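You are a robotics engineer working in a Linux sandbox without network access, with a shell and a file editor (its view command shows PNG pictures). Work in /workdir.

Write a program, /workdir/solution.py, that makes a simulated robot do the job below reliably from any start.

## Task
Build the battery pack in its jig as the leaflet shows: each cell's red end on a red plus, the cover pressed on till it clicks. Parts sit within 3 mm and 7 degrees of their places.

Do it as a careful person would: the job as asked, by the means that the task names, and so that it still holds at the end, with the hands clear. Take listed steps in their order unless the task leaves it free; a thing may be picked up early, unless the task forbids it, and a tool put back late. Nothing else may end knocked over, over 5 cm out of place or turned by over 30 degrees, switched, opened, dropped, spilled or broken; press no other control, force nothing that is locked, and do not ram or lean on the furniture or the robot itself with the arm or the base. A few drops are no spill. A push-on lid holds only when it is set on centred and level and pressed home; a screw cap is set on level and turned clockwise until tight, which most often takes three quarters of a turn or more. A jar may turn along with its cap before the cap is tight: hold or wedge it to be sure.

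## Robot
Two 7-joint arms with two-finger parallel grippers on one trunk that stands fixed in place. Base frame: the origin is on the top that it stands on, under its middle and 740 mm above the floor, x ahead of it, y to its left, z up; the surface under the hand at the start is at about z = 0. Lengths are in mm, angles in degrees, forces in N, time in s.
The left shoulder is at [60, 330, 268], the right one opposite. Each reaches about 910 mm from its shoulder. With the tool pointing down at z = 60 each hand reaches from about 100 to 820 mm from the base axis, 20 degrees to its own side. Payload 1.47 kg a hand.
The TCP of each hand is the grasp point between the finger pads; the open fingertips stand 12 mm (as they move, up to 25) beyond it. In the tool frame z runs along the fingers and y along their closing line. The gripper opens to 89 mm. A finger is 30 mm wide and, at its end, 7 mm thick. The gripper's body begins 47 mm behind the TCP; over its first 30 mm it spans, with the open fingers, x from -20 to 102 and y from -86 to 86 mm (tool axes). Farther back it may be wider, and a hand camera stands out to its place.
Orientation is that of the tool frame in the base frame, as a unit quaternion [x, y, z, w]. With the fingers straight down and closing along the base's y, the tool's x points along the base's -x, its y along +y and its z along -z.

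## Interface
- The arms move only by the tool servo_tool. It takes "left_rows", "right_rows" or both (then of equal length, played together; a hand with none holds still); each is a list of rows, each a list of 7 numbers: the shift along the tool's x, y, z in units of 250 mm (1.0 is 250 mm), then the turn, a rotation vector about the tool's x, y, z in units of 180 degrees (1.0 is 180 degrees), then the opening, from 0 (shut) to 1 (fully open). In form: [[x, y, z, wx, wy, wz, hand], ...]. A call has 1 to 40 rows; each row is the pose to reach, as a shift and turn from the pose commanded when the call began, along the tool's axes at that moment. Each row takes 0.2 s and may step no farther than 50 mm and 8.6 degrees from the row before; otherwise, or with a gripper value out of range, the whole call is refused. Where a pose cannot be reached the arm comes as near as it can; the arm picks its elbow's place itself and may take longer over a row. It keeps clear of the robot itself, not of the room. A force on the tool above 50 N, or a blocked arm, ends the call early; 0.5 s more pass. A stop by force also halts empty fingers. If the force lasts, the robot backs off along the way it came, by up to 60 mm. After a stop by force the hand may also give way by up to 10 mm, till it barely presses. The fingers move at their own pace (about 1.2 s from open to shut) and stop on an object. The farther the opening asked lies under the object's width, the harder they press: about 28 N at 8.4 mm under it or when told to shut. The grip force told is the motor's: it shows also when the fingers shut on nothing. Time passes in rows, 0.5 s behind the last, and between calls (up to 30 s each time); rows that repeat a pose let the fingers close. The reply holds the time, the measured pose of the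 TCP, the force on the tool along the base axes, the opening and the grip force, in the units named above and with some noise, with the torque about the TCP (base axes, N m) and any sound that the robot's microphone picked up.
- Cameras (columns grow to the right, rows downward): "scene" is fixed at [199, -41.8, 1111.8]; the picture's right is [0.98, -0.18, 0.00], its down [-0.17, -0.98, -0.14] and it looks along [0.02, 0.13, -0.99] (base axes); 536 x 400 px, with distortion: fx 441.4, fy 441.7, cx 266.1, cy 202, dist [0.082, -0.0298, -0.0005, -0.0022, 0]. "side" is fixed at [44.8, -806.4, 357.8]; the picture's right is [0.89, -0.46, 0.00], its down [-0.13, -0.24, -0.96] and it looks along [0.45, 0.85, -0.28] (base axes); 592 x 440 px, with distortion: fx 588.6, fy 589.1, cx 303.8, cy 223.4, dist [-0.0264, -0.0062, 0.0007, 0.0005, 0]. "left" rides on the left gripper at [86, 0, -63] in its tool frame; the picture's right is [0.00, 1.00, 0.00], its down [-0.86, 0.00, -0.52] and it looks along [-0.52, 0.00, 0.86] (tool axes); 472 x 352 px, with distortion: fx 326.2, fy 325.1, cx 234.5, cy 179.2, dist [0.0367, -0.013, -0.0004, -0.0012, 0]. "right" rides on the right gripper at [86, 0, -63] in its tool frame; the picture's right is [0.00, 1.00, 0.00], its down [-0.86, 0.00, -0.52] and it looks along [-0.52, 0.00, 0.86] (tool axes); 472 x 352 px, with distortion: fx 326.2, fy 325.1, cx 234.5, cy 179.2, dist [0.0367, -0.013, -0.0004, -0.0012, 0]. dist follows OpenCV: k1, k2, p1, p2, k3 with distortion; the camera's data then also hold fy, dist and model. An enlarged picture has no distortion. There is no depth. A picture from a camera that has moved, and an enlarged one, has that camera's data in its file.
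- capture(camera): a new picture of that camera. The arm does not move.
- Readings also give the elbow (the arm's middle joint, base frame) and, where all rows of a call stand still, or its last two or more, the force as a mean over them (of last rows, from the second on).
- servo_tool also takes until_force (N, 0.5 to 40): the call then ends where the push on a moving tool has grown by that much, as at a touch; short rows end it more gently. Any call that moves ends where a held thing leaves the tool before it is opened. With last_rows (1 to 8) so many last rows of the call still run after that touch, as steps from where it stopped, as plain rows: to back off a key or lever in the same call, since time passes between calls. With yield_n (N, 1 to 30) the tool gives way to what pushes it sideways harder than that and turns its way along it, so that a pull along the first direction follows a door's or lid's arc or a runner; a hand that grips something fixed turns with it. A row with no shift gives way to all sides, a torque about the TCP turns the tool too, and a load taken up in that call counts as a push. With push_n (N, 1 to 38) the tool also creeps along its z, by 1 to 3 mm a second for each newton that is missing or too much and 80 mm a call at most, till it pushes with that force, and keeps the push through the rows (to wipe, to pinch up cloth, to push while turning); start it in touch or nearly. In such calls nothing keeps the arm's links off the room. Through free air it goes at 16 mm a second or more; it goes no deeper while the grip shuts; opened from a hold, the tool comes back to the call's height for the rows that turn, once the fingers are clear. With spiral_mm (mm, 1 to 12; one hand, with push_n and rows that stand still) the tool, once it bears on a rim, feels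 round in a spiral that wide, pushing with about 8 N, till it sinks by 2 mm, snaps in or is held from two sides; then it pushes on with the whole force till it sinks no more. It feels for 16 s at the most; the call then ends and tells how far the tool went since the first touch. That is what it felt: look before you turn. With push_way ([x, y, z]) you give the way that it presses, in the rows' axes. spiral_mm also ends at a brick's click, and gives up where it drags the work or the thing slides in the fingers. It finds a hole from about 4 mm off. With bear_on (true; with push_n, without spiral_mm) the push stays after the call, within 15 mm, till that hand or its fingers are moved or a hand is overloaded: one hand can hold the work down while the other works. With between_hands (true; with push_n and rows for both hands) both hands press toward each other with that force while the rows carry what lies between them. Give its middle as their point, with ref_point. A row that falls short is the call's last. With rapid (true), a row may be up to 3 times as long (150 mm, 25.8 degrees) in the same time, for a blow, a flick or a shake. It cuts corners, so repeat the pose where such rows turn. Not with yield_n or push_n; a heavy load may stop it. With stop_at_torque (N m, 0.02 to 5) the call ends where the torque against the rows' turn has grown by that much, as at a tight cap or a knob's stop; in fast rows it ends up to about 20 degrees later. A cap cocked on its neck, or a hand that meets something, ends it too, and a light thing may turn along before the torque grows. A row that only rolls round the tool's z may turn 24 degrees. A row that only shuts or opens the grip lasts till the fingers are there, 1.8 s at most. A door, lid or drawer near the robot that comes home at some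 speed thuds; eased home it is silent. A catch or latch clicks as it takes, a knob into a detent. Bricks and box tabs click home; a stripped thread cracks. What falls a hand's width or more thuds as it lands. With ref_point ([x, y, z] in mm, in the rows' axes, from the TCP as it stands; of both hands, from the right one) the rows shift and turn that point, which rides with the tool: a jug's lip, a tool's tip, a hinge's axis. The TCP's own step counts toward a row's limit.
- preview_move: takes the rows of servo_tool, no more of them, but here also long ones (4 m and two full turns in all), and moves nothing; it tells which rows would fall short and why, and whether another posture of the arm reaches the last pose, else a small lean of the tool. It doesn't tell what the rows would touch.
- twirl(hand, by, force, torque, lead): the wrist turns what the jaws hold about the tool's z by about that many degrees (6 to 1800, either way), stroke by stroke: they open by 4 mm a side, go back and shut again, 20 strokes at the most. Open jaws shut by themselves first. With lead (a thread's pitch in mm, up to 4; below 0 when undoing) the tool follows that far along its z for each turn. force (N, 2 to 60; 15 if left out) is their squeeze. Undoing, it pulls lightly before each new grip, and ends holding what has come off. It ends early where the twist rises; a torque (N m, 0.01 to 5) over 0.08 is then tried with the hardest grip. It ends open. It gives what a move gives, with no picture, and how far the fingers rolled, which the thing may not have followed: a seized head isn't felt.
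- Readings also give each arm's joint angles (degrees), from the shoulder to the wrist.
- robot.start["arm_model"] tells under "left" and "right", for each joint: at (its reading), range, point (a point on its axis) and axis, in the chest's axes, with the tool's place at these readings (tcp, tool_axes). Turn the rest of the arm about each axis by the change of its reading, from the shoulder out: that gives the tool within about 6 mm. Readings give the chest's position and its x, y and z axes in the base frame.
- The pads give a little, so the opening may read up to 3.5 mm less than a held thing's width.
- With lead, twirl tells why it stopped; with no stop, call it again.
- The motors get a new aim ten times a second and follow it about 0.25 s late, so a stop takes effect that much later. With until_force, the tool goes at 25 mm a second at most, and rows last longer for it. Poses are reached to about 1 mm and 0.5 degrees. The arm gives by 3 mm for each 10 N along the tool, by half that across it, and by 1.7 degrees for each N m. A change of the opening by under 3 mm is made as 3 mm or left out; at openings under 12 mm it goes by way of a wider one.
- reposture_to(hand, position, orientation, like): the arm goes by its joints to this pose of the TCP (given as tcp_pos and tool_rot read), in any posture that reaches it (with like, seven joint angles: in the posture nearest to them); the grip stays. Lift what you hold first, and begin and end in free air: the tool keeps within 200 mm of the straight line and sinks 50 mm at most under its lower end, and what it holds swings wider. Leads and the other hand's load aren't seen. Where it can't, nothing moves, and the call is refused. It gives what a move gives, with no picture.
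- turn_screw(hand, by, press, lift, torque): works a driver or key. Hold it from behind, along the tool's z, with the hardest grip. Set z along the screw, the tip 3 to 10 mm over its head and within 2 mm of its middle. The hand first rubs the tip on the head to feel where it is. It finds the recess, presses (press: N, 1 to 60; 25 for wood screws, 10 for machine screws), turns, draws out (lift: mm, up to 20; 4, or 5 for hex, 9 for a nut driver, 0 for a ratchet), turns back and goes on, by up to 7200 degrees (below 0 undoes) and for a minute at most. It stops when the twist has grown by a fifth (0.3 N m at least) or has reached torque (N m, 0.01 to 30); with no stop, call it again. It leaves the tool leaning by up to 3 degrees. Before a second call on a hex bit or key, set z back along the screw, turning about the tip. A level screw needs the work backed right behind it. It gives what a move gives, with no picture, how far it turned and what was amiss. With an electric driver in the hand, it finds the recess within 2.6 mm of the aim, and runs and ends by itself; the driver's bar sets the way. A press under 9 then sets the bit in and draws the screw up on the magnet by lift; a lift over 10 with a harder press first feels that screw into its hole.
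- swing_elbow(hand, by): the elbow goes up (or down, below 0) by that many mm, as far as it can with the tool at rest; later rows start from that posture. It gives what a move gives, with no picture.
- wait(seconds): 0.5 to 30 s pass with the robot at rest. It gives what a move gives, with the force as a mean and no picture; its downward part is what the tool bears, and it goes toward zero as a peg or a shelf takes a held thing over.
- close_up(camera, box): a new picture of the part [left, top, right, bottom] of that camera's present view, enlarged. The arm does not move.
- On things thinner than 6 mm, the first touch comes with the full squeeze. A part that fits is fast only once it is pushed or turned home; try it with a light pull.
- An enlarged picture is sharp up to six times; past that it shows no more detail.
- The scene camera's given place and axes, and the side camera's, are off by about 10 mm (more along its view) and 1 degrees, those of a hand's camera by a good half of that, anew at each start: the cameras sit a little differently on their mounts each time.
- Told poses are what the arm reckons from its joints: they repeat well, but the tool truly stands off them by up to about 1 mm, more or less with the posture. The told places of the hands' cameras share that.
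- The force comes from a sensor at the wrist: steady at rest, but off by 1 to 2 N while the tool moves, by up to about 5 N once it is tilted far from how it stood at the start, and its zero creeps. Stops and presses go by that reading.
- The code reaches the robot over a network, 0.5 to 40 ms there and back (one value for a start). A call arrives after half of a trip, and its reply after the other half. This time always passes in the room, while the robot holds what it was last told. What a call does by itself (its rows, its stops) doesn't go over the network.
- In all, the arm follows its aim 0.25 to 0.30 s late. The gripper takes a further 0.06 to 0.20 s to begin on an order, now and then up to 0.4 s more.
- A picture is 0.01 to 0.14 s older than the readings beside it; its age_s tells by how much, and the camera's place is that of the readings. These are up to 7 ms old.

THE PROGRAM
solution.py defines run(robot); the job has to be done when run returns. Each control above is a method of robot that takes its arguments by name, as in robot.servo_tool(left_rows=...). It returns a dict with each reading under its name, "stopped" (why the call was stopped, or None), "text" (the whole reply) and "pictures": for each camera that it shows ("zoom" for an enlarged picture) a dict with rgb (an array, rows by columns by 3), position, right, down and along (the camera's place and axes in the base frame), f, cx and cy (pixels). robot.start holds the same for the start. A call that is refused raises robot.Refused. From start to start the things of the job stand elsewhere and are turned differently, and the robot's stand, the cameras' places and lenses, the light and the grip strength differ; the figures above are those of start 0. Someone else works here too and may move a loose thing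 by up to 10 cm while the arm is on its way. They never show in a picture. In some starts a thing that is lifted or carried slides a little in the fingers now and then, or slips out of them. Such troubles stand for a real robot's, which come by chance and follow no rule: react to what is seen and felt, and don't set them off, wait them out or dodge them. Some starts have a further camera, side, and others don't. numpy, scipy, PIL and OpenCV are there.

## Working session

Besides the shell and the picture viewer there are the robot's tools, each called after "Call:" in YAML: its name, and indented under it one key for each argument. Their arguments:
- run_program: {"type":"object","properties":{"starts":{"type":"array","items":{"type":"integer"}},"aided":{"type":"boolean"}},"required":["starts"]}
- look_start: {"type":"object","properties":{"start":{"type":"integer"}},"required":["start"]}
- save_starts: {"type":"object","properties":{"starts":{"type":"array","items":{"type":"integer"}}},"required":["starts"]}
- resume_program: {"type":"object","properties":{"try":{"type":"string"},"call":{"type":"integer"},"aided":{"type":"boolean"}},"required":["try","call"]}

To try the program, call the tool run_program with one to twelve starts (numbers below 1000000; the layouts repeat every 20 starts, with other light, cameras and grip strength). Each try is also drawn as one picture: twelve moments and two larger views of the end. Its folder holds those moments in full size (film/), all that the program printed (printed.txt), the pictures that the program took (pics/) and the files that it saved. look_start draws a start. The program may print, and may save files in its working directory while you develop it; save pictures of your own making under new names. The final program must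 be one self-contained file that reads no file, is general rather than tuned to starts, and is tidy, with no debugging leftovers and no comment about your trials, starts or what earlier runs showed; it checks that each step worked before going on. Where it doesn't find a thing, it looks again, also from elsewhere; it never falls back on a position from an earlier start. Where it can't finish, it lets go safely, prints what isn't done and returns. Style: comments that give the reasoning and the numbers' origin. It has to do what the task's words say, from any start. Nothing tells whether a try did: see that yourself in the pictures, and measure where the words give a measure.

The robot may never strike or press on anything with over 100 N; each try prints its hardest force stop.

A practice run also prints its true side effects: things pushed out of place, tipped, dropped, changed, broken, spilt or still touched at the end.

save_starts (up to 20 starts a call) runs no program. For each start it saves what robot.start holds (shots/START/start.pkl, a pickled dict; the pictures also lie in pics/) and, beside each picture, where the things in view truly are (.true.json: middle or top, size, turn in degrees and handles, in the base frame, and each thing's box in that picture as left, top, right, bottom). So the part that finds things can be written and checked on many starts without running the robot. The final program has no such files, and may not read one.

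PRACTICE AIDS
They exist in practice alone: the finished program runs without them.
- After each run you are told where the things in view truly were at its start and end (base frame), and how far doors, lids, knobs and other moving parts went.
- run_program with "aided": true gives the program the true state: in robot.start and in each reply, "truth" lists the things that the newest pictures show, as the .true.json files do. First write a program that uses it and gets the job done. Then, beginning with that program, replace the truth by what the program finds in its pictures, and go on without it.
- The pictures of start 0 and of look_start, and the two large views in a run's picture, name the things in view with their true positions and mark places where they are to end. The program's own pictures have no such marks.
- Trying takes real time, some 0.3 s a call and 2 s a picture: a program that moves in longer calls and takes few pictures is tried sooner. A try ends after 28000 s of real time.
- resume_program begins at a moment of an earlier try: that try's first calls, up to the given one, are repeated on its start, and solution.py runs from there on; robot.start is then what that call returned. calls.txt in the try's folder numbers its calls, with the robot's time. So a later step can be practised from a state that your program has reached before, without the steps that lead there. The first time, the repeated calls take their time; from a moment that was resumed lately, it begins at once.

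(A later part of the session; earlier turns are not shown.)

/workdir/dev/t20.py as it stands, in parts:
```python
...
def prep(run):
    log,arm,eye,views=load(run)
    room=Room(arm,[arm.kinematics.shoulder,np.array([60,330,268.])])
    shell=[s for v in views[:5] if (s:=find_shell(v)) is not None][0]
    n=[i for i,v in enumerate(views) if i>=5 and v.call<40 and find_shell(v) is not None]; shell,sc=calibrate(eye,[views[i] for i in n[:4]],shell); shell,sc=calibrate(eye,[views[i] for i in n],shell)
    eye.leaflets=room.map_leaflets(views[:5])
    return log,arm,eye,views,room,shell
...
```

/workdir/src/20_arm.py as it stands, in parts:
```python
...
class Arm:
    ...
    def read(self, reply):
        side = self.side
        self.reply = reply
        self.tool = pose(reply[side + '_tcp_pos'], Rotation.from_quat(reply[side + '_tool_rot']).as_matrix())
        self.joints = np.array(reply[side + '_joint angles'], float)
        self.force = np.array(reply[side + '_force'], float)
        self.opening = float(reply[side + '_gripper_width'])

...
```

```bash
cd /workdir && for r in 1 2 3 4; do echo "== $r"; awk '/=====/{n=$0; sub(/.*the /,"",n)} /# hand/{h0=h; h=$0; sub(/.*hand [a-z ]*/,"",h); sub(/truth.*/,"",h)} /^[0-9]+ servo/{q=$0; sub(/.* q \[/,"",q); sub(/\].*/,"",q); sub(/.*, /,"",q)} /lowered/{l=$0; sub(/.*lowered /,"",l); sub(/\] .*/,"]",l); if(l !~ /^\(0, 0\)/){ if(!p) print n " q7=" q " fresh " h0 " then " h "\n      " prev; print "      " l; p=1} else p=0; prev=l}' runs/012_start$r/calls.log; done
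cat > /tmp/a.py <<'E'
__name__='x'
exec(open('/workdir/dev/t20.py').read())
log,arm,eye,views,room,shell=prep('012_start16')
print([l for l in open('/workdir/runs/012_start16/calls.log') if '# loose' in l][0][240:])
E
python3 /tmp/a.py
```

```text
== 1
cell in bay 2 q7=135 fresh 0.85 [ 0.04 -0.99  0.03 -0.08  0.   -0.32]  then 0.96 [ 0.06 -0.11 -0.01 -0.04 -0.    0.04] 
      (0, 0) [-0.09 -0.22  7.74]
      (0, 1) [0.4  0.91 6.54]
== 2
cell in bay 1 q7=-43 fresh 0.81 [0.1  1.07 0.04 0.06 0.   0.22]  then 0.98 [ 0.11  0.02 -0.01  0.08 -0.   -0.05] 
      (0, 0) [ 0.09 -0.1   7.63]
      (0, 1) [0.06 0.92 7.03]
cell in bay 4 q7=128 fresh 0.93 [0.35 1.38 0.05 0.17 0.   0.31]  then 0.76 [ 0.1  -0.04 -0.    0.03 -0.    0.01] 
      (0, 0) [ 0.25 -0.43  6.62]
      (0, 1) [0.07 0.92 7.52]
      (0, -1) [ 0.13 -1.12  6.52]
far contact strip q7=128 fresh 0.77 [ 0.15  0.36  0.   -0.39 -0.   -0.12]  then 0.9 [ 1.44 -0.11 -0.    0.25  0.   -0.04] 
      (0, 0) [-0.45  0.45 14.8 ]
      (0, 1) [-0.47  0.35 15.  ]
      (0, -1) [ 0.09 -1.16 10.9 ]
      (1, 0) [ 2.37 -0.23 -0.2 ]
near contact strip q7=-44 fresh 0.8 [ 0.05  1.09 -0.   -0.29 -0.   -0.2 ]  then 0.65 [ 0.28  0.04 -0.    0.06  0.   -0.01] 
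      (0, 0) [ 0.17  0.71 14.56]
      (0, 1) [-0.22  1.38 -0.54]
== 3
far contact strip q7=124 fresh 0.86 [-0.05  0.11 -0.   -1.53  0.   -0.68]  then 0.76 [ 0.21 -0.1  -0.    0.06  0.   -0.15] 
      (0, 0) [-0.24  0.   14.8 ]
      (0, 1) [ 0.09  0.76 15.1 ]
      (0, -1) [ 0.1  -0.97  0.2 ]
release button q7=-135 fresh 0.95 [-0.14 -0.71 -0.   -0.49  0.   -0.69]  then 0.92 [ 0.17  0.02 -0.   -0.03  0.   -0.01] 
      (0, 0) [ 0.46  0.53 12.01]
      (0, 1) [ 0.41  0.85 -0.89]
== 4
cell in bay 3 q7=-55 fresh 0.88 [ 0.32 -0.96  0.03  0.25  0.   -0.15]  then 0.96 [ 1.34 -0.3   0.01  0.11  0.   -0.09] 
      (0, 0) [0.1  0.38 8.92]
      (0, 1) [-0.31  0.96  9.12]
      (0, -1) [ 0.02 -0.72  6.92]
cell in bay 4 q7=123 fresh 0.99 [ 0.36 -0.47  0.03 -0.27  0.   -0.21]  then 0.73 [ 1.2  -0.32  0.01  0.18 -0.   -0.18] 
      (0, 0) [-0.06  0.01  9.03]
      (0, 1) [-0.08  1.13  7.03]
release button q7=-136 fresh 0.92 [-0.41 -1.02 -0.01  0.01  0.    0.07]  then 0.95 [ 0.1  -0.01 -0.    0.04  0.   -0.  ] 
      (0, 0) [ 0.26  0.52 12.  ]
      (0, 1) [ 0.49  1.3  -0.4 ]
 0] [strip 0.59 [291, 231, 20] 100 0] [strip 0.57 [332, 236, 20] 99 0] [button 0.85 [377, -332, 23] 68 0] [button 0.62 [235, 208, 13] 15 90]
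```

```bash
cd /workdir && ls && wc -l src/*.py dev/harness.py && cat src/10_head.py src/20_arm.py
```

```text
__pycache__
dev
pics
runs
shots
solution.py
src
start0
  108 src/10_head.py
  206 src/20_arm.py
  154 src/30_pictures.py
  254 src/40_parts.py
   76 src/50_jig.py
  122 src/60_room.py
  442 src/70_job.py
   58 dev/harness.py
 1420 total
"""Builds the battery pack in its jig, in the leaflet's order.

Three cells, the two cells between them, two contact strips, the circuit board, the
release button, the cover.  The right arm does all of it with its own camera: the bench
stands in a corner, where the left arm has no room for its elbow.

Lengths are in mm, angles in degrees, forces in N; a pose is a 4 x 4 matrix.  Sizes of the
parts were triangulated from enlarged hand-camera pictures and are good to about 0.3 mm.
"""
import functools
import itertools
import math
from collections import namedtuple

import cv2
import numpy as np
from scipy.optimize import least_squares
from scipy.spatial import ConvexHull
from scipy.spatial.transform import Rotation


class Trouble(Exception):
    """A step went wrong, but may be tried again."""


class Dropped(Trouble):
    """The fingers lost a part."""


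class GiveUp(Exception):
    """The job cannot be finished."""


# ----------------------------------------------------------------------------- geometry

def rot(axis, degrees):
    """Rotation matrix about 'x', 'y' or 'z'."""
    c, s = math.cos(math.radians(degrees)), math.sin(math.radians(degrees))
    return np.array({'x': [[1, 0, 0], [0, c, -s], [0, s, c]],
                     'y': [[c, 0, s], [0, 1, 0], [-s, 0, c]],
                     'z': [[c, -s, 0], [s, c, 0], [0, 0, 1]]}[axis], float)


def pose(place=(0, 0, 0), turn=None):
    matrix = np.eye(4)
    matrix[:3, 3] = place
    if turn is not None:
        matrix[:3, :3] = turn
    return matrix


def inverse(matrix):
    return pose(-matrix[:3, :3].T @ matrix[:3, 3], matrix[:3, :3].T)


def carried(matrix, points):
    return np.asarray(points, float) @ matrix[:3, :3].T + matrix[:3, 3]


def raised(matrix, height):
    return pose((0, 0, height)) @ matrix


def nudge(six):
    """Pose from a shift and a rotation vector."""
    return pose(six[:3], Rotation.from_rotvec(six[3:], degrees=True).as_matrix())


def six_of(matrix):
    return np.r_[matrix[:3, 3], Rotation.from_matrix(matrix[:3, :3]).as_rotvec(degrees=True)]


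def apart(first, second):
    """Distance and angle between two poses."""
    six = six_of(inverse(first) @ second)
    return np.linalg.norm(six[:3]), np.linalg.norm(six[3:])


def heading(matrix):
    return math.degrees(math.atan2(matrix[1, 0], matrix[0, 0]))


def slant(matrix):
    """Angle between a pose's z axis and the vertical."""
    return math.degrees(math.acos(min(1.0, abs(matrix[2, 2]))))


def wrap(degrees):
    return (degrees + 180) % 360 - 180


def unit(vector):
    return vector / np.linalg.norm(vector)


def corners(low, high):
    return np.array(list(itertools.product(*zip(low, high))), float)


def bounds(points):
    return points.min(axis=0), points.max(axis=0)


def downward(yaw, pitch=0.0):
    """Tool turn with the fingers down and the camera looking toward the heading yaw;
    a pitch swings fingers and camera further that way."""
    return rot('z', yaw) @ rot('y', -pitch) @ np.diag([-1.0, 1.0, -1.0])


# ---------------------------------------------------------------------------------- arm

FULL_OPENING = 89.0


def tip_reach(opening):
    """How far the fingertips stand beyond the TCP.  They swing on links of 55 mm, which
    matches touches on the bench at nine openings to 0.3 mm."""
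    return 25.2 - 55 + math.sqrt(55 ** 2 - ((opening - 18) / 2) ** 2)


def finger_boxes(opening):
    """Pads, their backing bars and the links, as (low, high) in the tool frame."""
    tip, half = tip_reach(opening), opening / 2
    boxes = []
    for x, inner, outer, back, front in ((16, 0, 6.2, 40, 0), (8, 6, 12.5, 40, 7), (14, 2, 20, 60, 36)):
        boxes.append(((-x, half + inner, tip - back), (x, half + outer, tip - front)))
        boxes.append(((-x, -half - outer, tip - back), (x, -half - inner, tip - front)))
    return boxes


def hand_boxes(opening):
    """The gripper with its camera and the wrist, as (low, high) in the tool frame."""
    half = opening / 2
    return finger_boxes(opening) + [
        ((-10, -half - 42, -77), (10, half + 42, -50)),    # outer links
        ((-22, -50, -150), (22, 50, -47)),                 # body
        ((20, -22, -125), (102, 22, -47)),                 # camera
        ((-60, -16, -125), (-20, 16, -85)),                # the far end of its bracket
        ((-45, -45, -270), (45, 45, -150))]                # wrist


class Kinematics:
    """Closed form for this arm: three joints meet in the shoulder, two in the wrist, and
    the last axis stands beside the wrist.  The link sizes come from the robot's model."""

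    def __init__(self, start, side):
        model = start['arm_model'][side]
        chest = pose(start['chest position'], np.array(start['chest axes']).T)
        moved, points, axes = chest, [], []
        for angle, point, axis in zip(model['at'], model['point'], model['axis']):
            points.append(carried(moved, point))
            axes.append(moved[:3, :3] @ axis)
            to_zero = nudge(np.r_[0, 0, 0, -angle * unit(np.array(axis))])
            moved = moved @ pose(point) @ to_zero @ inverse(pose(point))
        self.shoulder = points[0]
        self.upper, self.fore = points[3] - points[0], points[4] - points[3]
        self.hand = carried(moved, model['tcp']) - points[4]
        self.signs = np.array([np.sign(axis[2 - k % 2]) for k, axis in enumerate(axes)])
        self.limits = np.array(model['range'])
        self.tool = np.diag([-1.0, -1.0, 1.0])      # the tool's axes with all joints at zero

    def forward(self, joints):
        """Tool pose, elbow and wrist."""
        q = joints * self.signs
        turn = rot('z', q[0]) @ rot('y', q[1]) @ rot('z', q[2])
        elbow = self.shoulder + turn @ self.upper
        turn = turn @ rot('y', q[3])
        wrist = elbow + turn @ self.fore
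        turn = turn @ rot('z', q[4]) @ rot('y', q[5])
        return pose(wrist + turn @ self.hand, turn @ rot('z', q[6]) @ self.tool), elbow, wrist

    def postures(self, tool):
        """Joint angles that reach a tool pose, for every 4 degrees of the last joint."""
        def frame(first, second):
            normal = unit(np.cross(first, second))
            return np.c_[unit(first), normal, np.cross(unit(first), normal)]

        def angle(sine, cosine):
            return math.degrees(math.atan2(sine, cosine))

        a, b = np.linalg.norm(self.upper), np.linalg.norm(self.fore)
        straight = angle(*self.upper[::2]) - angle(*self.fore[::2])
        outward = self.tool.T @ tool[:3, :3].T @ np.r_[tool[:2, 3] - self.shoulder[:2], 0]
        flat = -angle(outward[1], outward[0])      # puts the whole arm into one upright plane
        found = []
        for q7 in np.arange(flat % 4 - 176, 176, 4):
            wrist_turn = tool[:3, :3] @ self.tool @ rot('z', -q7)
            span = tool[:3, 3] - wrist_turn @ self.hand - self.shoulder
            bend = (span @ span - a * a - b * b) / (2 * a * b)
            if abs(bend) > 1:
                continue
            q4 = straight + math.degrees(math.acos(bend))
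            own_span, own_axis = self.upper + rot('y', q4) @ self.fore, rot('y', q4)[:, 2]
            # The forearm's axis lies on a cone about the span, and square to joint 6.
            along, hinge = unit(span), wrist_turn[:, 1]
            cone = own_axis @ unit(own_span)
            across = hinge - (hinge @ along) * along
            share = -cone * (hinge @ along) / (math.sqrt(1 - cone ** 2) * np.linalg.norm(across) + 1e-9)
            if abs(share) > 1:
                continue
            for sign in (1, -1):
                aside = share * unit(across) + sign * math.sqrt(1 - share ** 2) * np.cross(along, unit(across))
                turn = frame(along, aside) @ frame(own_span, own_axis).T
                rest = (turn @ rot('y', q4)).T @ wrist_turn
                q5, q6 = angle(-rest[0, 1], rest[1, 1]), angle(-rest[2, 0], rest[2, 2])
                q1, q3 = angle(turn[1, 2], turn[0, 2]), angle(turn[2, 1], -turn[2, 0])
                q2 = angle(math.hypot(turn[0, 2], turn[1, 2]), turn[2, 2])
                for shoulder in ((q1, q2, q3), (wrap(q1 + 180), -q2, wrap(q3 + 180))):
                    joints = np.array([*shoulder, q4, q5, q6, q7]) * self.signs
                    if self.margins(joints).min() > 2:
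                        found.append(joints)
        return found

    def margins(self, joints):
        return np.minimum(joints - self.limits[:, 0], self.limits[:, 1] - joints)


class Arm:
    """One arm: keeps the commanded pose, from which the rows of a call are counted."""

    def __init__(self, robot, side):
        self.robot, self.side = robot, side
        self.kinematics = Kinematics(robot.start, side)
        self.read(robot.start)
        self.aim, self.aim_opening = self.tool, FULL_OPENING
        self.held_width = None

    def read(self, reply):
        side = self.side
        self.reply = reply
        self.tool = pose(reply[side + '_tcp_pos'], Rotation.from_quat(reply[side + '_tool_rot']).as_matrix())
        self.joints = np.array(reply[side + '_joint angles'], float)
        self.force = np.array(reply[side + '_force'], float)
        self.opening = float(reply[side + '_gripper_width'])

    def row(self, goal):
        six = six_of(inverse(self.aim) @ goal) / (250, 250, 250, 180, 180, 180)
        return [*six.tolist(), self.aim_opening / FULL_OPENING]

    def rows_to(self, goal, step):
        six = six_of(inverse(self.aim) @ goal)
        count = max(1, math.ceil(np.linalg.norm(six[:3]) / step), math.ceil(np.linalg.norm(six[3:]) / 8))
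        return [self.row(self.aim @ nudge(six * k / count)) for k in range(1, count + 1)]

    def servo(self, rows, **options):
        self.read(self.robot.servo_tool(**{self.side + '_rows': rows}, **options))
        self.check_load()

    def check_load(self):
        """Fingers that shut on by themselves have lost what they held."""
        if self.held_width and (self.opening < self.held_width - 1.6 or 'left the tool' in self.reply['text']):
            self.aim, self.held_width = self.tool, None
            raise Dropped('it slipped out of the fingers')

    def line(self, goal, step=30.0, until=None):
        """Straight move, step mm a row; until is the push that ends it.  True on arrival."""
        origin = self.aim
        step = max(step, apart(origin, goal)[0] / 39)
        self.servo(self.rows_to(goal, step), **({'until_force': until} if until else {}))
        distance, angle = apart(self.tool, goal)
        stopped = self.reply['stopped'] or ''
        if not stopped and distance < 3 and angle < 2:      # thrice the arm's stated scatter
            self.aim = goal
            return True
        self.aim = self.tool
        if "on the row's line" in stopped:
            way = six_of(inverse(origin) @ goal)
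            got = six_of(inverse(origin) @ self.tool)[:3] @ way[:3] / max(way[:3] @ way[:3], 1e-6)
            self.aim = origin @ nudge(way * got)
        return False

    def can_reach(self, goal):
        """Asks the robot whether a straight move would be cut short by a limit or its own body."""
        reply = self.robot.preview_move(**{self.side + '_rows': self.rows_to(goal, 20)})
        return 'would fall short' not in reply['text']

    def set_opening(self, opening):
        self.aim_opening, self.held_width = float(np.clip(opening, 0, FULL_OPENING)), None
        self.servo([self.row(self.aim)])

    def jump(self, joints):
        """Moves along the straight line in joint space.  False if the robot refuses."""
        goal = self.kinematics.forward(joints)[0]
        try:
            self.read(self.robot.reposture_to(
                hand=self.side, position=goal[:3, 3].tolist(), like=joints.tolist(),
                orientation=Rotation.from_matrix(goal[:3, :3]).as_quat().tolist()))
        except self.robot.Refused:
            return False
        self.aim = goal
        self.check_load()
        if self.reply['stopped']:
            self.aim = self.tool
            raise Trouble('the move was stopped: ' + self.reply['stopped'])
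        return True

    def glide(self, joints):
        """The same way at 75 mm/s, so that a load which slips out is not flung."""
        def tools(count):
            return [self.kinematics.forward(q)[0] for q in np.linspace(self.joints, joints, count + 1)]

        strides = np.array([apart(*pair) for pair in itertools.pairwise(tools(20))]).max(axis=0) * 20
        path = tools(math.ceil(max(strides / (15, 7))) + 1)[1:]
        for first in range(0, len(path), 24):      # under half a turn a call
            self.servo([self.row(tool) for tool in path[first:first + 24]])
            if self.reply['stopped']:
                self.aim = self.tool
                raise Trouble('the move was stopped: ' + self.reply['stopped'])
            self.aim = path[first:first + 24][-1]

    def rest(self, seconds=0.5):
        self.read(self.robot.wait(seconds=seconds))
        self.check_load()
```

```bash
cd /workdir && cat src/30_pictures.py src/40_parts.py
```

```text
# ----------------------------------------------------------------------------- pictures

def ramp(value, low, high):
    return np.clip((value - low) / (high - low), 0, 1)


# Colours go by the shares of red, green and blue after balancing on the leaflet's paper,
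# so shade does not matter, and by light: brightness as a multiple of the bench's.
# Each ramp lies midway between the thing and its neighbours:
#   bench .285 .33 .385    wood .42 .34 .24    red .60 .21 .19    strip .46 .40 .14
#   cell  .23  .48 .29     board .26 .43 .31   cover .23 .38 .39, in glare .30 .35 .35
COLOURS = {
    'red': lambda r, g, b, light: ramp(r - g, .13, .27),
    'green': lambda r, g, b, light: np.minimum(ramp(g - b, .0, .06), ramp(g - r, .0, .10)),
    'teal': lambda r, g, b, light: np.minimum.reduce(
        [ramp(g, .336, .358), ramp(b - r, .0, .04), ramp(b - g, -.06, -.03)]),
    'yellow': lambda r, g, b, light: np.minimum(ramp(g - b, .13, .21), ramp(r - g, -.08, -.02)),
    'wood': lambda r, g, b, light: np.minimum(ramp(r - b, .06, .12), ramp(r - g, .2, .15)),
    'bench': lambda r, g, b, light: np.minimum(ramp(b - r, .04, .06), ramp(g, .35, .34)),
    'white': lambda r, g, b, light: np.minimum.reduce(
        [ramp(light, 1.1, 1.4), ramp(r - g, -.035, -.02), ramp(r - b, .12, .09)]),
    'dark': lambda r, g, b, light: ramp(light, .65, .4),
}


def told_camera(picture):
    axes = np.array([picture[name] for name in ('right', 'down', 'along')]).T
    return pose(picture['position'], Rotation.from_matrix(axes).as_matrix())


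class View:
    """A picture of the hand camera, with the tool pose and the opening it was taken at."""

    def __init__(self, picture, eye, opening):
        self.eye, self.opening, self.rgb = eye, opening, picture['rgb']
        self.tool = told_camera(picture) @ inverse(eye.told_mount)
        self.lens = np.array([[picture['f'], 0, picture['cx']],
                              [0, picture.get('fy', picture['f']), picture['cy']], [0, 0, 1]], float)
        self.distortion = np.array(picture.get('dist', np.zeros(5)), float)
        self.size = np.array(self.rgb.shape[1::-1])
        self.colours = {}

    @property
    def camera(self):
        return self.tool @ self.eye.mount

    def project(self, points):
        seen = carried(inverse(self.camera), points)
        x, y = (seen[:, :2] / np.maximum(seen[:, 2:], 1)).T
        k1, k2, p1, p2, _ = self.distortion
        square = np.minimum(x * x + y * y, 1.2)      # the lens model holds only within the picture
        swell = 1 + k1 * square + k2 * square ** 2
        bent = np.c_[x * swell + 2 * p1 * x * y + p2 * (square + 2 * x * x),
                     y * swell + 2 * p2 * x * y + p1 * (square + 2 * y * y)]
        return bent * self.lens.diagonal()[:2] + self.lens[:2, 2]

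    def at_height(self, pixels, height):
        """Where the rays through these pixels meet a level plane."""
        flat = cv2.undistortPoints(np.array(pixels, float).reshape(-1, 1, 2), self.lens, self.distortion)[:, 0]
        camera = self.camera
        rays = np.c_[flat, np.ones(len(flat))] @ camera[:3, :3].T
        return camera[:3, 3] + rays * (height - camera[2, 3]) / rays[:, 2:]

    def scale(self, points):
        """Pixels to the millimetre at these points."""
        return self.lens[0, 0] / np.maximum(carried(inverse(self.camera), points)[:, 2], 1)

    def shows(self, points, margin=3):
        """Which points lie in the picture and not behind a finger."""
        pixels = self.project(points)
        shown = ((pixels > margin) & (pixels < self.size - 1 - margin)).all(axis=1)
        origin = self.eye.mount[:3, 3]
        rays = carried(inverse(self.tool), points) - origin + 1e-9
        for box in finger_boxes(self.opening - .5):
            hits = (np.array(box)[:, None] - origin) / rays
            enter, leave = hits.min(axis=0).max(axis=1), hits.max(axis=0).min(axis=1)
            shown &= (enter > leave) | (enter > 1)
        return shown

    def colour(self, names):
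        """How much each pixel looks like one of the named colours, from 0 to 1."""
        if names not in self.colours:
            rgb = cv2.GaussianBlur(self.rgb.astype(np.float32), (0, 0), 0.7) * self.eye.gains
            total = rgb.sum(axis=2) + 15      # pulls the noisy hue of near black toward grey
            shares = (rgb.transpose(2, 0, 1) + 5) / total
            bench = total[COLOURS['bench'](*shares, 1) > .5]
            level = np.median(bench) if bench.size > total.size / 20 else 300      # usual exposure
            scores = [COLOURS[name](*shares, total / level) for name in names.split()]
            self.colours[names] = np.minimum(sum(scores), 1).astype(np.float32)
        return self.colours[names]

    def sample(self, image, pixels):
        pixels = np.atleast_3d(np.asarray(pixels, np.float32).T).T
        return cv2.remap(image, pixels[..., 0], pixels[..., 1], cv2.INTER_LINEAR, borderMode=cv2.BORDER_REPLICATE)

    def drawn(self, solids):
        """Mask of convex solids given by their corners in the base frame."""
        mask = np.zeros(self.size[::-1], np.uint8)
        for solid in solids:
            hull = cv2.convexHull(np.int32(np.clip(self.project(solid), -3000, 3000) * 16))
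            cv2.fillConvexPoly(mask, hull, 1, shift=4)
        return mask > 0

    def hidden(self):
        """Mask of the fingers and of the leaflets, whose pictures show the parts too."""
        ahead = [wedge[carried(inverse(self.camera), wedge)[:, 2] > 30] for wedge in self.eye.leaflets]
        fingers = [carried(self.tool, corners(*box)) for box in finger_boxes(self.opening)]
        return self.drawn(fingers + [points for points in ahead if len(points)])

    def blobs(self, mask, height):
        """The patches of a mask: each with its middle on a level plane and its area in mm2."""
        _, labels, stats, middles = cv2.connectedComponentsWithStats(mask.astype(np.uint8))
        for label in np.flatnonzero(stats[1:, cv2.CC_STAT_AREA] >= 12) + 1:
            middle = self.at_height(middles[label], height)
            yield labels == label, middle[0], stats[label, cv2.CC_STAT_AREA] / self.scale(middle)[0] ** 2


class Eye:
    """The hand camera: its true place on the tool and its colour balance."""

    def __init__(self, robot, arm):
        self.robot, self.arm = robot, arm
        self.told_mount = inverse(arm.tool) @ told_camera(robot.start['pictures'][arm.side])
        self.mount, self.gains = self.told_mount, np.ones(3, np.float32)
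        self.leaflets = []          # as clouds of points
        self.jig = None, 0.0        # the shell's rim, and the height to which it is filled
        self.whole = View(robot.start['pictures'][arm.side], self, arm.opening)

    def look(self, points=None, margin=8):
        """A picture, enlarged on these points and a margin in mm if they are given."""
        self.arm.rest()      # a picture lags the readings, so the arm has to stand
        if points is None:
            picture = self.robot.capture(camera=self.arm.side)['pictures'][self.arm.side]
        else:
            self.whole.tool = self.arm.tool
            pixels, size = self.whole.project(points), self.whole.size
            rim = margin * self.whole.scale(points).max()
            low, high = np.clip([pixels.min(axis=0) - rim, pixels.max(axis=0) + rim], 0, size)
            half = size / 2 * max(((high - low) / size).max(), 1 / 6)      # sharp up to six times
            middle = np.clip((low + high) / 2, half, size - half)
            box = [int(edge) for edge in np.r_[middle - half, middle + half]]
            picture = self.robot.close_up(camera=self.arm.side, box=box)['pictures']['zoom']
        return View(picture, self, self.arm.opening)

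    def balance(self, views):
        """The brightest fiftieth of the bench's pictures is the leaflet's white paper."""
        pixels = np.vstack([view.rgb.reshape(-1, 3) for view in views])
        pixels = pixels[pixels.max(axis=1) < 250]
        darkest = pixels.min(axis=1)
        white = np.median(pixels[darkest >= np.percentile(darkest, 98)], axis=0)
        self.gains = np.float32(white.mean() / white)


# -------------------------------------------------------------------------------- parts

def slab(half_x, half_y, heights, radius=0.0, x=0.0):
    """Corners of a level block with rounded upright edges."""
    arc = [(half_x - radius + radius * math.cos(a), half_y - radius + radius * math.sin(a))
           for a in np.linspace(0, math.pi / 2, 4 if radius else 1)]
    return np.array([(x + u * sx, v * sy, z) for u, v in arc for sx in (1, -1) for sy in (1, -1) for z in heights])


def barrel(rings):
    """Corners of a round body along y, from (y, radius) pairs."""
    return np.array([(radius * math.cos(a), y, radius * math.sin(a))
                     for y, radius in rings for a in np.linspace(0, 2 * math.pi, 32, endpoint=False)])


def lattice(low, high, spacing):
    """Points that fill a box."""
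    axes = [np.linspace(a, b, 1 + math.ceil((b - a) / spacing)) for a, b in zip(low, high)]
    return np.stack(np.meshgrid(*axes), axis=-1).reshape(-1, 3)


def filling(solid, spacing):
    """Points that fill a convex solid."""
    points, faces = lattice(*bounds(solid), spacing), ConvexHull(solid).equations
    return np.vstack([solid, points[(points @ faces[:, :3].T + faces[:, 3]).max(axis=1) < .3]])


class Part:
    """A kind of part.  Its solids are convex and make up its outline; the patch, of another
    colour, tells its ends apart; rests are the poses it may lie in, apart from its heading,
    the usual one first."""

    def __init__(self, name, colour, solids, rests, patch=None, patch_colour=None):
        self.name, self.colour, self.solids, self.rests = name, colour, solids, rests
        self.patches, self.patch_colour = [] if patch is None else [patch], patch_colour
        self.low, self.high = bounds(np.vstack(solids + self.patches))
        self.middle = (self.low + self.high) / 2
        self.box = corners(self.low, self.high)
        spacing = 3 if min(self.high - self.low) < 30 else 5      # both finer than a fingertip
        self.bulk = np.vstack([filling(solid, spacing) for solid in solids + self.patches])


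CELL = Part('cell', 'green red', [barrel([(-32.5, 8.6), (-31.7, 9.3), (31.7, 9.3), (32.5, 8.6)])],
            rests=[pose((0, 0, 15.3))],      # in the rack
            patch=barrel([(18.8, 9.3), (32.5, 9.3)]), patch_colour='red')
STRIP = Part('contact strip', 'yellow', [slab(53, 1.2, (0, 19)), slab(13, 1.2, (18, 32))],
             rests=[pose((0, 0, 4)), pose((0, 16, 1.6), rot('x', 90))])      # in the stand, flat
BOARD = Part('circuit board', 'green', [slab(61.7, 28, (0, 2))], rests=[pose()],
             patch=slab(15, 17, (2, 13), x=23.5), patch_colour='white')
BUTTON = Part('release button', 'red', [np.vstack([slab(6, 13, (0, 42)), slab(3, 10, (46,))])],
              rests=[pose(), pose((-23, 0, 6), rot('y', 90)), pose((0, 23, 13), rot('x', 90))])
COVER = Part('cover', 'teal', [np.vstack([slab(76, 43.5, (0, 27), 5), slab(73, 40.5, (30,), 4)]),
                               slab(48, 23.2, (30, 42), x=8)],
             rests=[pose()], patch=slab(8, 15.2, (29.8, 30), x=-60.4), patch_colour='dark red')


def covers(points, point, margin=0):
    """Whether a point lies over or under the solid that these points span."""
    hull = cv2.convexHull(np.float32(points[:, :2]))
    return cv2.pointPolygonTest(hull, (float(point[0]), float(point[1])), True) > -margin


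def sunk(part, place, view):
    """The height below which a part is hidden by what it stands in."""
    rim, level = view.eye.jig
    if rim is not None and covers(rim, carried(place, part.middle)):
        return level
    return 14.0 if part is STRIP and slant(place) < 30 else -np.inf      # the rails of the stand


def outline(part, place, view):
    """Points, 2 mm apart, on the visible border of the part's colour, and for each the
    direction in the picture that leads out of it."""
    shapes = part.solids + [patch for patch in part.patches if part.patch_colour not in part.colour]
    flats = [np.float32(view.project(carried(place, shape))) for shape in shapes]
    hulls = [cv2.convexHull(flat, returnPoints=False)[:, 0] for flat in flats]
    points, normals = [], []
    for k, (shape, flat, hull) in enumerate(zip(shapes, flats, hulls)):
        inward = k == len(part.solids)
        for a, b in zip(hull, np.roll(hull, -1)):
            count = max(1, round(np.linalg.norm(shape[b] - shape[a]) / 2))
            edge = shape[a] + np.outer((np.arange(count) + .5) / count, shape[b] - shape[a])
            normal = unit(np.array([flat[b, 1] - flat[a, 1], flat[a, 0] - flat[b, 0]]) + 1e-9)
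            for point, pixel in zip(edge, view.project(carried(place, edge)) + normal):
                if inward == any(cv2.pointPolygonTest(flats[other][hulls[other]], tuple(pixel), False) > 0
                                 for other in range(len(shapes)) if other != k):
                    points.append(point)
                    normals.append(-normal if inward else normal)
    points, normals = np.array(points), np.array(normals)
    placed = carried(place, points)
    shown = view.shows(placed) & (placed[:, 2] > sunk(part, place, view))
    return points[shown], normals[shown]


def edges(part, place, view, reach):
    """Searches across the outline, reach mm either way, for where the part's colour ends.
    Gives the points, their normals, the pixels found and whether an edge was there."""
    points, normals = outline(part, place, view)
    if not len(points):
        return points, normals, normals, np.zeros(0, bool)
    pixels = view.project(carried(place, points))
    scale = view.scale(carried(place, [part.middle]))[0]
    span, width = max(4, round(2 * reach * scale)), max(4, round(1.4 * scale))      # in half pixels
    steps = np.arange(-span - width + .5, span + width) / 2
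    profiles = view.sample(view.colour(part.colour), pixels[:, None] + steps[:, None] * normals[:, None])
    sums = np.pad(profiles.cumsum(axis=1), ((0, 0), (1, 0)))
    falls = (2 * sums[:, width:-width] - sums[:, :-2 * width] - sums[:, 2 * width:]) / width
    shifts = np.arange(-span, span + 1)
    best = (falls * (1 - .3 * (shifts / span) ** 2)).argmax(axis=1)
    pixels = pixels + shifts[best][:, None] / 2 * normals
    # Blur carries a hue outward onto dark ground, so the edge is put where the plain
    # colour is midway between its two sides, 3 pixels off.
    steps = np.arange(-7.5, 8) / 2
    for _ in range(2):
        across = view.sample(np.float32(view.rgb), pixels[:, None] + steps[:, None] * normals[:, None])
        inner, outer = across[:, :3].mean(axis=1, keepdims=True), across[:, -3:].mean(axis=1, keepdims=True)
        share = ((across - outer) * (inner - outer)).sum(axis=2) / (((inner - outer) ** 2).sum(axis=2) + 1)
        pixels = pixels + np.clip((np.clip(share, 0, 1) - .5).sum(axis=1) / 2, -1, 1)[:, None] * normals
    return points, normals, pixels, falls.max(axis=1) > .3


def fit(part, views, guess, spread, frame=None, reaches=(6, 4, 2, 1.2, 1.2)):
    """Moves a part's outline onto its edges in the pictures.  spread says how far the guess
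    may be off along and about the axes of frame (the base if none).  Gives the pose and
    the share of the outline that then lies on an edge."""
    frame = pose(carried(guess, part.middle)) if frame is None else frame
    local = inverse(frame) @ guess
    six, spread = np.zeros(6), np.array(spread, float)

    def misses(values, found):
        place = frame @ nudge(values) @ local
        return np.concatenate([((view.project(carried(place, points)) - pixels) * normals).sum(axis=1)
                               / view.scale(carried(place, points))
                               for view, (points, normals, pixels, _) in zip(views, found)])

    for reach in reaches:
        found = [edges(part, frame @ nudge(six) @ local, view, reach) for view in views]
        there = np.concatenate([entry[3] for entry in found])
        if there.sum() < 6:
            return guess, 0.0
        for _ in range(3):
            miss = misses(six, found)
            slopes = np.array([misses(six + step, found) - miss for step in np.eye(6) * .05]).T / .05
            # An edge is good to about 0.3 mm; neighbouring points err together.
            weights = there / (1 + (miss / (reach / 3)) ** 2) ** 2 / .3 ** 2 / max(1, there.sum() / 40)
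            normal = slopes.T @ (slopes * weights[:, None]) + np.diag(spread ** -2)
            six -= np.linalg.solve(normal, slopes.T @ (weights * miss) + six / spread ** 2)
    place = frame @ nudge(six) @ local
    near = max(.4 * reaches[-1], 1 / views[0].scale(carried(place, [part.middle]))[0])
    return place, (there & (abs(misses(six, found)) < near)).mean()


def stencils(part, place, view):
    """Where a picture would show the part's plain colour, its patch, and 4 mm around it."""
    least = (-np.inf, -np.inf, sunk(part, place, view))
    body, patch = (view.drawn([np.maximum(carried(place, shape), least) for shape in shapes])
                   for shapes in (part.solids, part.patches))
    size = 1 + 2 * round(4 * view.scale(carried(place, [part.middle]))[0])
    whole = body | patch
    return np.dstack([body & ~patch, patch, (cv2.dilate(np.uint8(whole), np.ones((size, size))) > 0) & ~whole])


def evidence(part, view):
    """How well each pixel suits each of the three stencils; a hidden one suits half."""
    own = view.colour(part.colour)
    marked = view.colour(part.patch_colour) if part.patches else 0 * own
    layers = np.dstack([own * (1 - marked), marked, 1 - own])
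    layers[view.hidden] = .5
    return layers


def likeness(part, place, view):
    """How much a picture looks like the part at this place, up to 1.  A missing patch or more
    of its colour all round makes it something else; what is out of sight counts half."""
    masks = stencils(part, place, view)
    plain, patch, clear = ((evidence(part, view) * masks).sum(axis=(0, 1)) + .5) / (masks.sum(axis=(0, 1)) + 1)
    seen = view.shows(carried(place, part.box)).mean()
    return plain * (.3 + .7 * patch if part.patches else 1) * (.3 + .7 * clear) * (.6 + .4 * seen)


def match(part, rest, view, layers, blob):
    """The pose, lying like rest, whose stencils suit a blob best: tried every 10 degrees."""
    x, y, width, height = cv2.boundingRect(np.uint8(blob))
    middle, pixel = carried(rest, part.middle), np.array([x + width // 2, y + height // 2])
    ground, best = view.at_height(pixel, middle[2])[0], (-1, None)
    for yaw in range(0, 360, 10):
        turned = pose(turn=rot('z', yaw)) @ pose(-middle) @ rest
        masks = stencils(part, pose(ground) @ turned, view)
        left, top, across, down = cv2.boundingRect(np.uint8(masks.any(axis=2)))
        if not across:
            continue
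        kernel = masks[top:top + down, left:left + across]
        kernel = np.float32(kernel * (1, .5, .7) / (kernel.sum(axis=(0, 1)) + 1))
        corner = np.array([x + left, y + top]) - pixel
        window = cv2.warpAffine(layers, np.c_[np.eye(2), -corner], (width + across - 1, height + down - 1),
                                flags=cv2.INTER_NEAREST, borderValue=(.5, .5, .5))
        _, score, _, (u, v) = cv2.minMaxLoc(cv2.matchTemplate(window, kernel, cv2.TM_CCORR))
        if score > best[0]:
            best = score, pose(view.at_height((x + u, y + v), middle[2])[0]) @ turned
    return best[1]


def sightings(part, view):
    """Poses in which a picture shows this kind of part, each with a score up to 1.  Parts that
    touch make one blob, so each find is rubbed out and the rest is searched again."""
    layers, sides, found = evidence(part, view), np.sort(part.high - part.low), []
    mask = cv2.morphologyEx(np.uint8(layers[..., 2] < .5), cv2.MORPH_CLOSE, np.ones((5, 5)))      # labels, discs
    blobs = list(view.blobs(mask, 10))
    while blobs:
        blob, _, area = blobs.pop()
        if not max(120, .25 * sides[0] * sides[1]) < area < 10 * sides[1] * sides[2]:
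            continue
        tries = []
        for rest in part.rests:
            place, support = fit(part, [view], match(part, rest, view, layers, blob),
                                 (10, 10, .05, .05, .05, 8), reaches=(6, 4, 3, 2))
            tries.append((likeness(part, place, view) * (.7 + .3 * support), place))
        score, place = max(tries, key=lambda entry: entry[0])
        explained = stencils(part, place, view)[..., :2].any(axis=2)
        if score > .3 and (explained & blob).sum() > .4 * explained.sum():
            found += tries
            layers[explained] = 0, 0, 1
            blobs += view.blobs(cv2.morphologyEx(np.uint8(blob & ~explained), cv2.MORPH_OPEN, np.ones((5, 5))), 10)
    return found


def levelled(part, place):
    """A cell looks the same however it has rolled: its pose with the x axis level."""
    if part is not CELL:
        return place
    across = unit(np.cross(place[:3, 1], (0, 0, 1)))
    return pose(place[:3, 3], np.c_[across, place[:3, 1], np.cross(across, place[:3, 1])])


def settle(part, views, guess):
    """A part's whole pose from pictures of two sides, and its score.  It may lie on something,
    so it is first tried at other heights along the first line of sight."""
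    middle = carried(guess, part.middle)
    ray = views[0].camera[:3, 3] - middle
    heights = (0, -6, 6, 12, 18, 24, 30, 36) if len(views) > 1 else (0,)
    place = max((pose(ray / ray[2] * height) @ guess for height in heights),
                key=lambda place: likeness(part, place, views[-1]) - .002 * abs(place[2, 3] - guess[2, 3]))
    spread = (6, 6, 6, 10, .01 if part is CELL else 10, 8)
    place, support = fit(part, views, place, spread, place @ pose(part.middle), reaches=(8, 6, 4, 3, 2.5, 2.5))
    place = levelled(part, place)
    for rest in part.rests:      # a pose within the fit's scatter of a rest is that rest
        turn = place[:3, :3] @ rest[:3, :3].T
        middle, usual = carried(place, part.middle), carried(rest, part.middle)
        if turn[2, 2] > math.cos(math.radians(4)) and abs(middle[2] - usual[2]) < 2:
            flat = pose((*middle[:2], usual[2]), rot('z', heading(turn))) @ pose(-usual) @ rest
            place, support = fit(part, views, flat, (3, 3, .05, .05, .05, 5), reaches=(3, 2.5, 2.5))
    return np.mean([likeness(part, place, view) for view in views]) * (.5 + .5 * support), place
```

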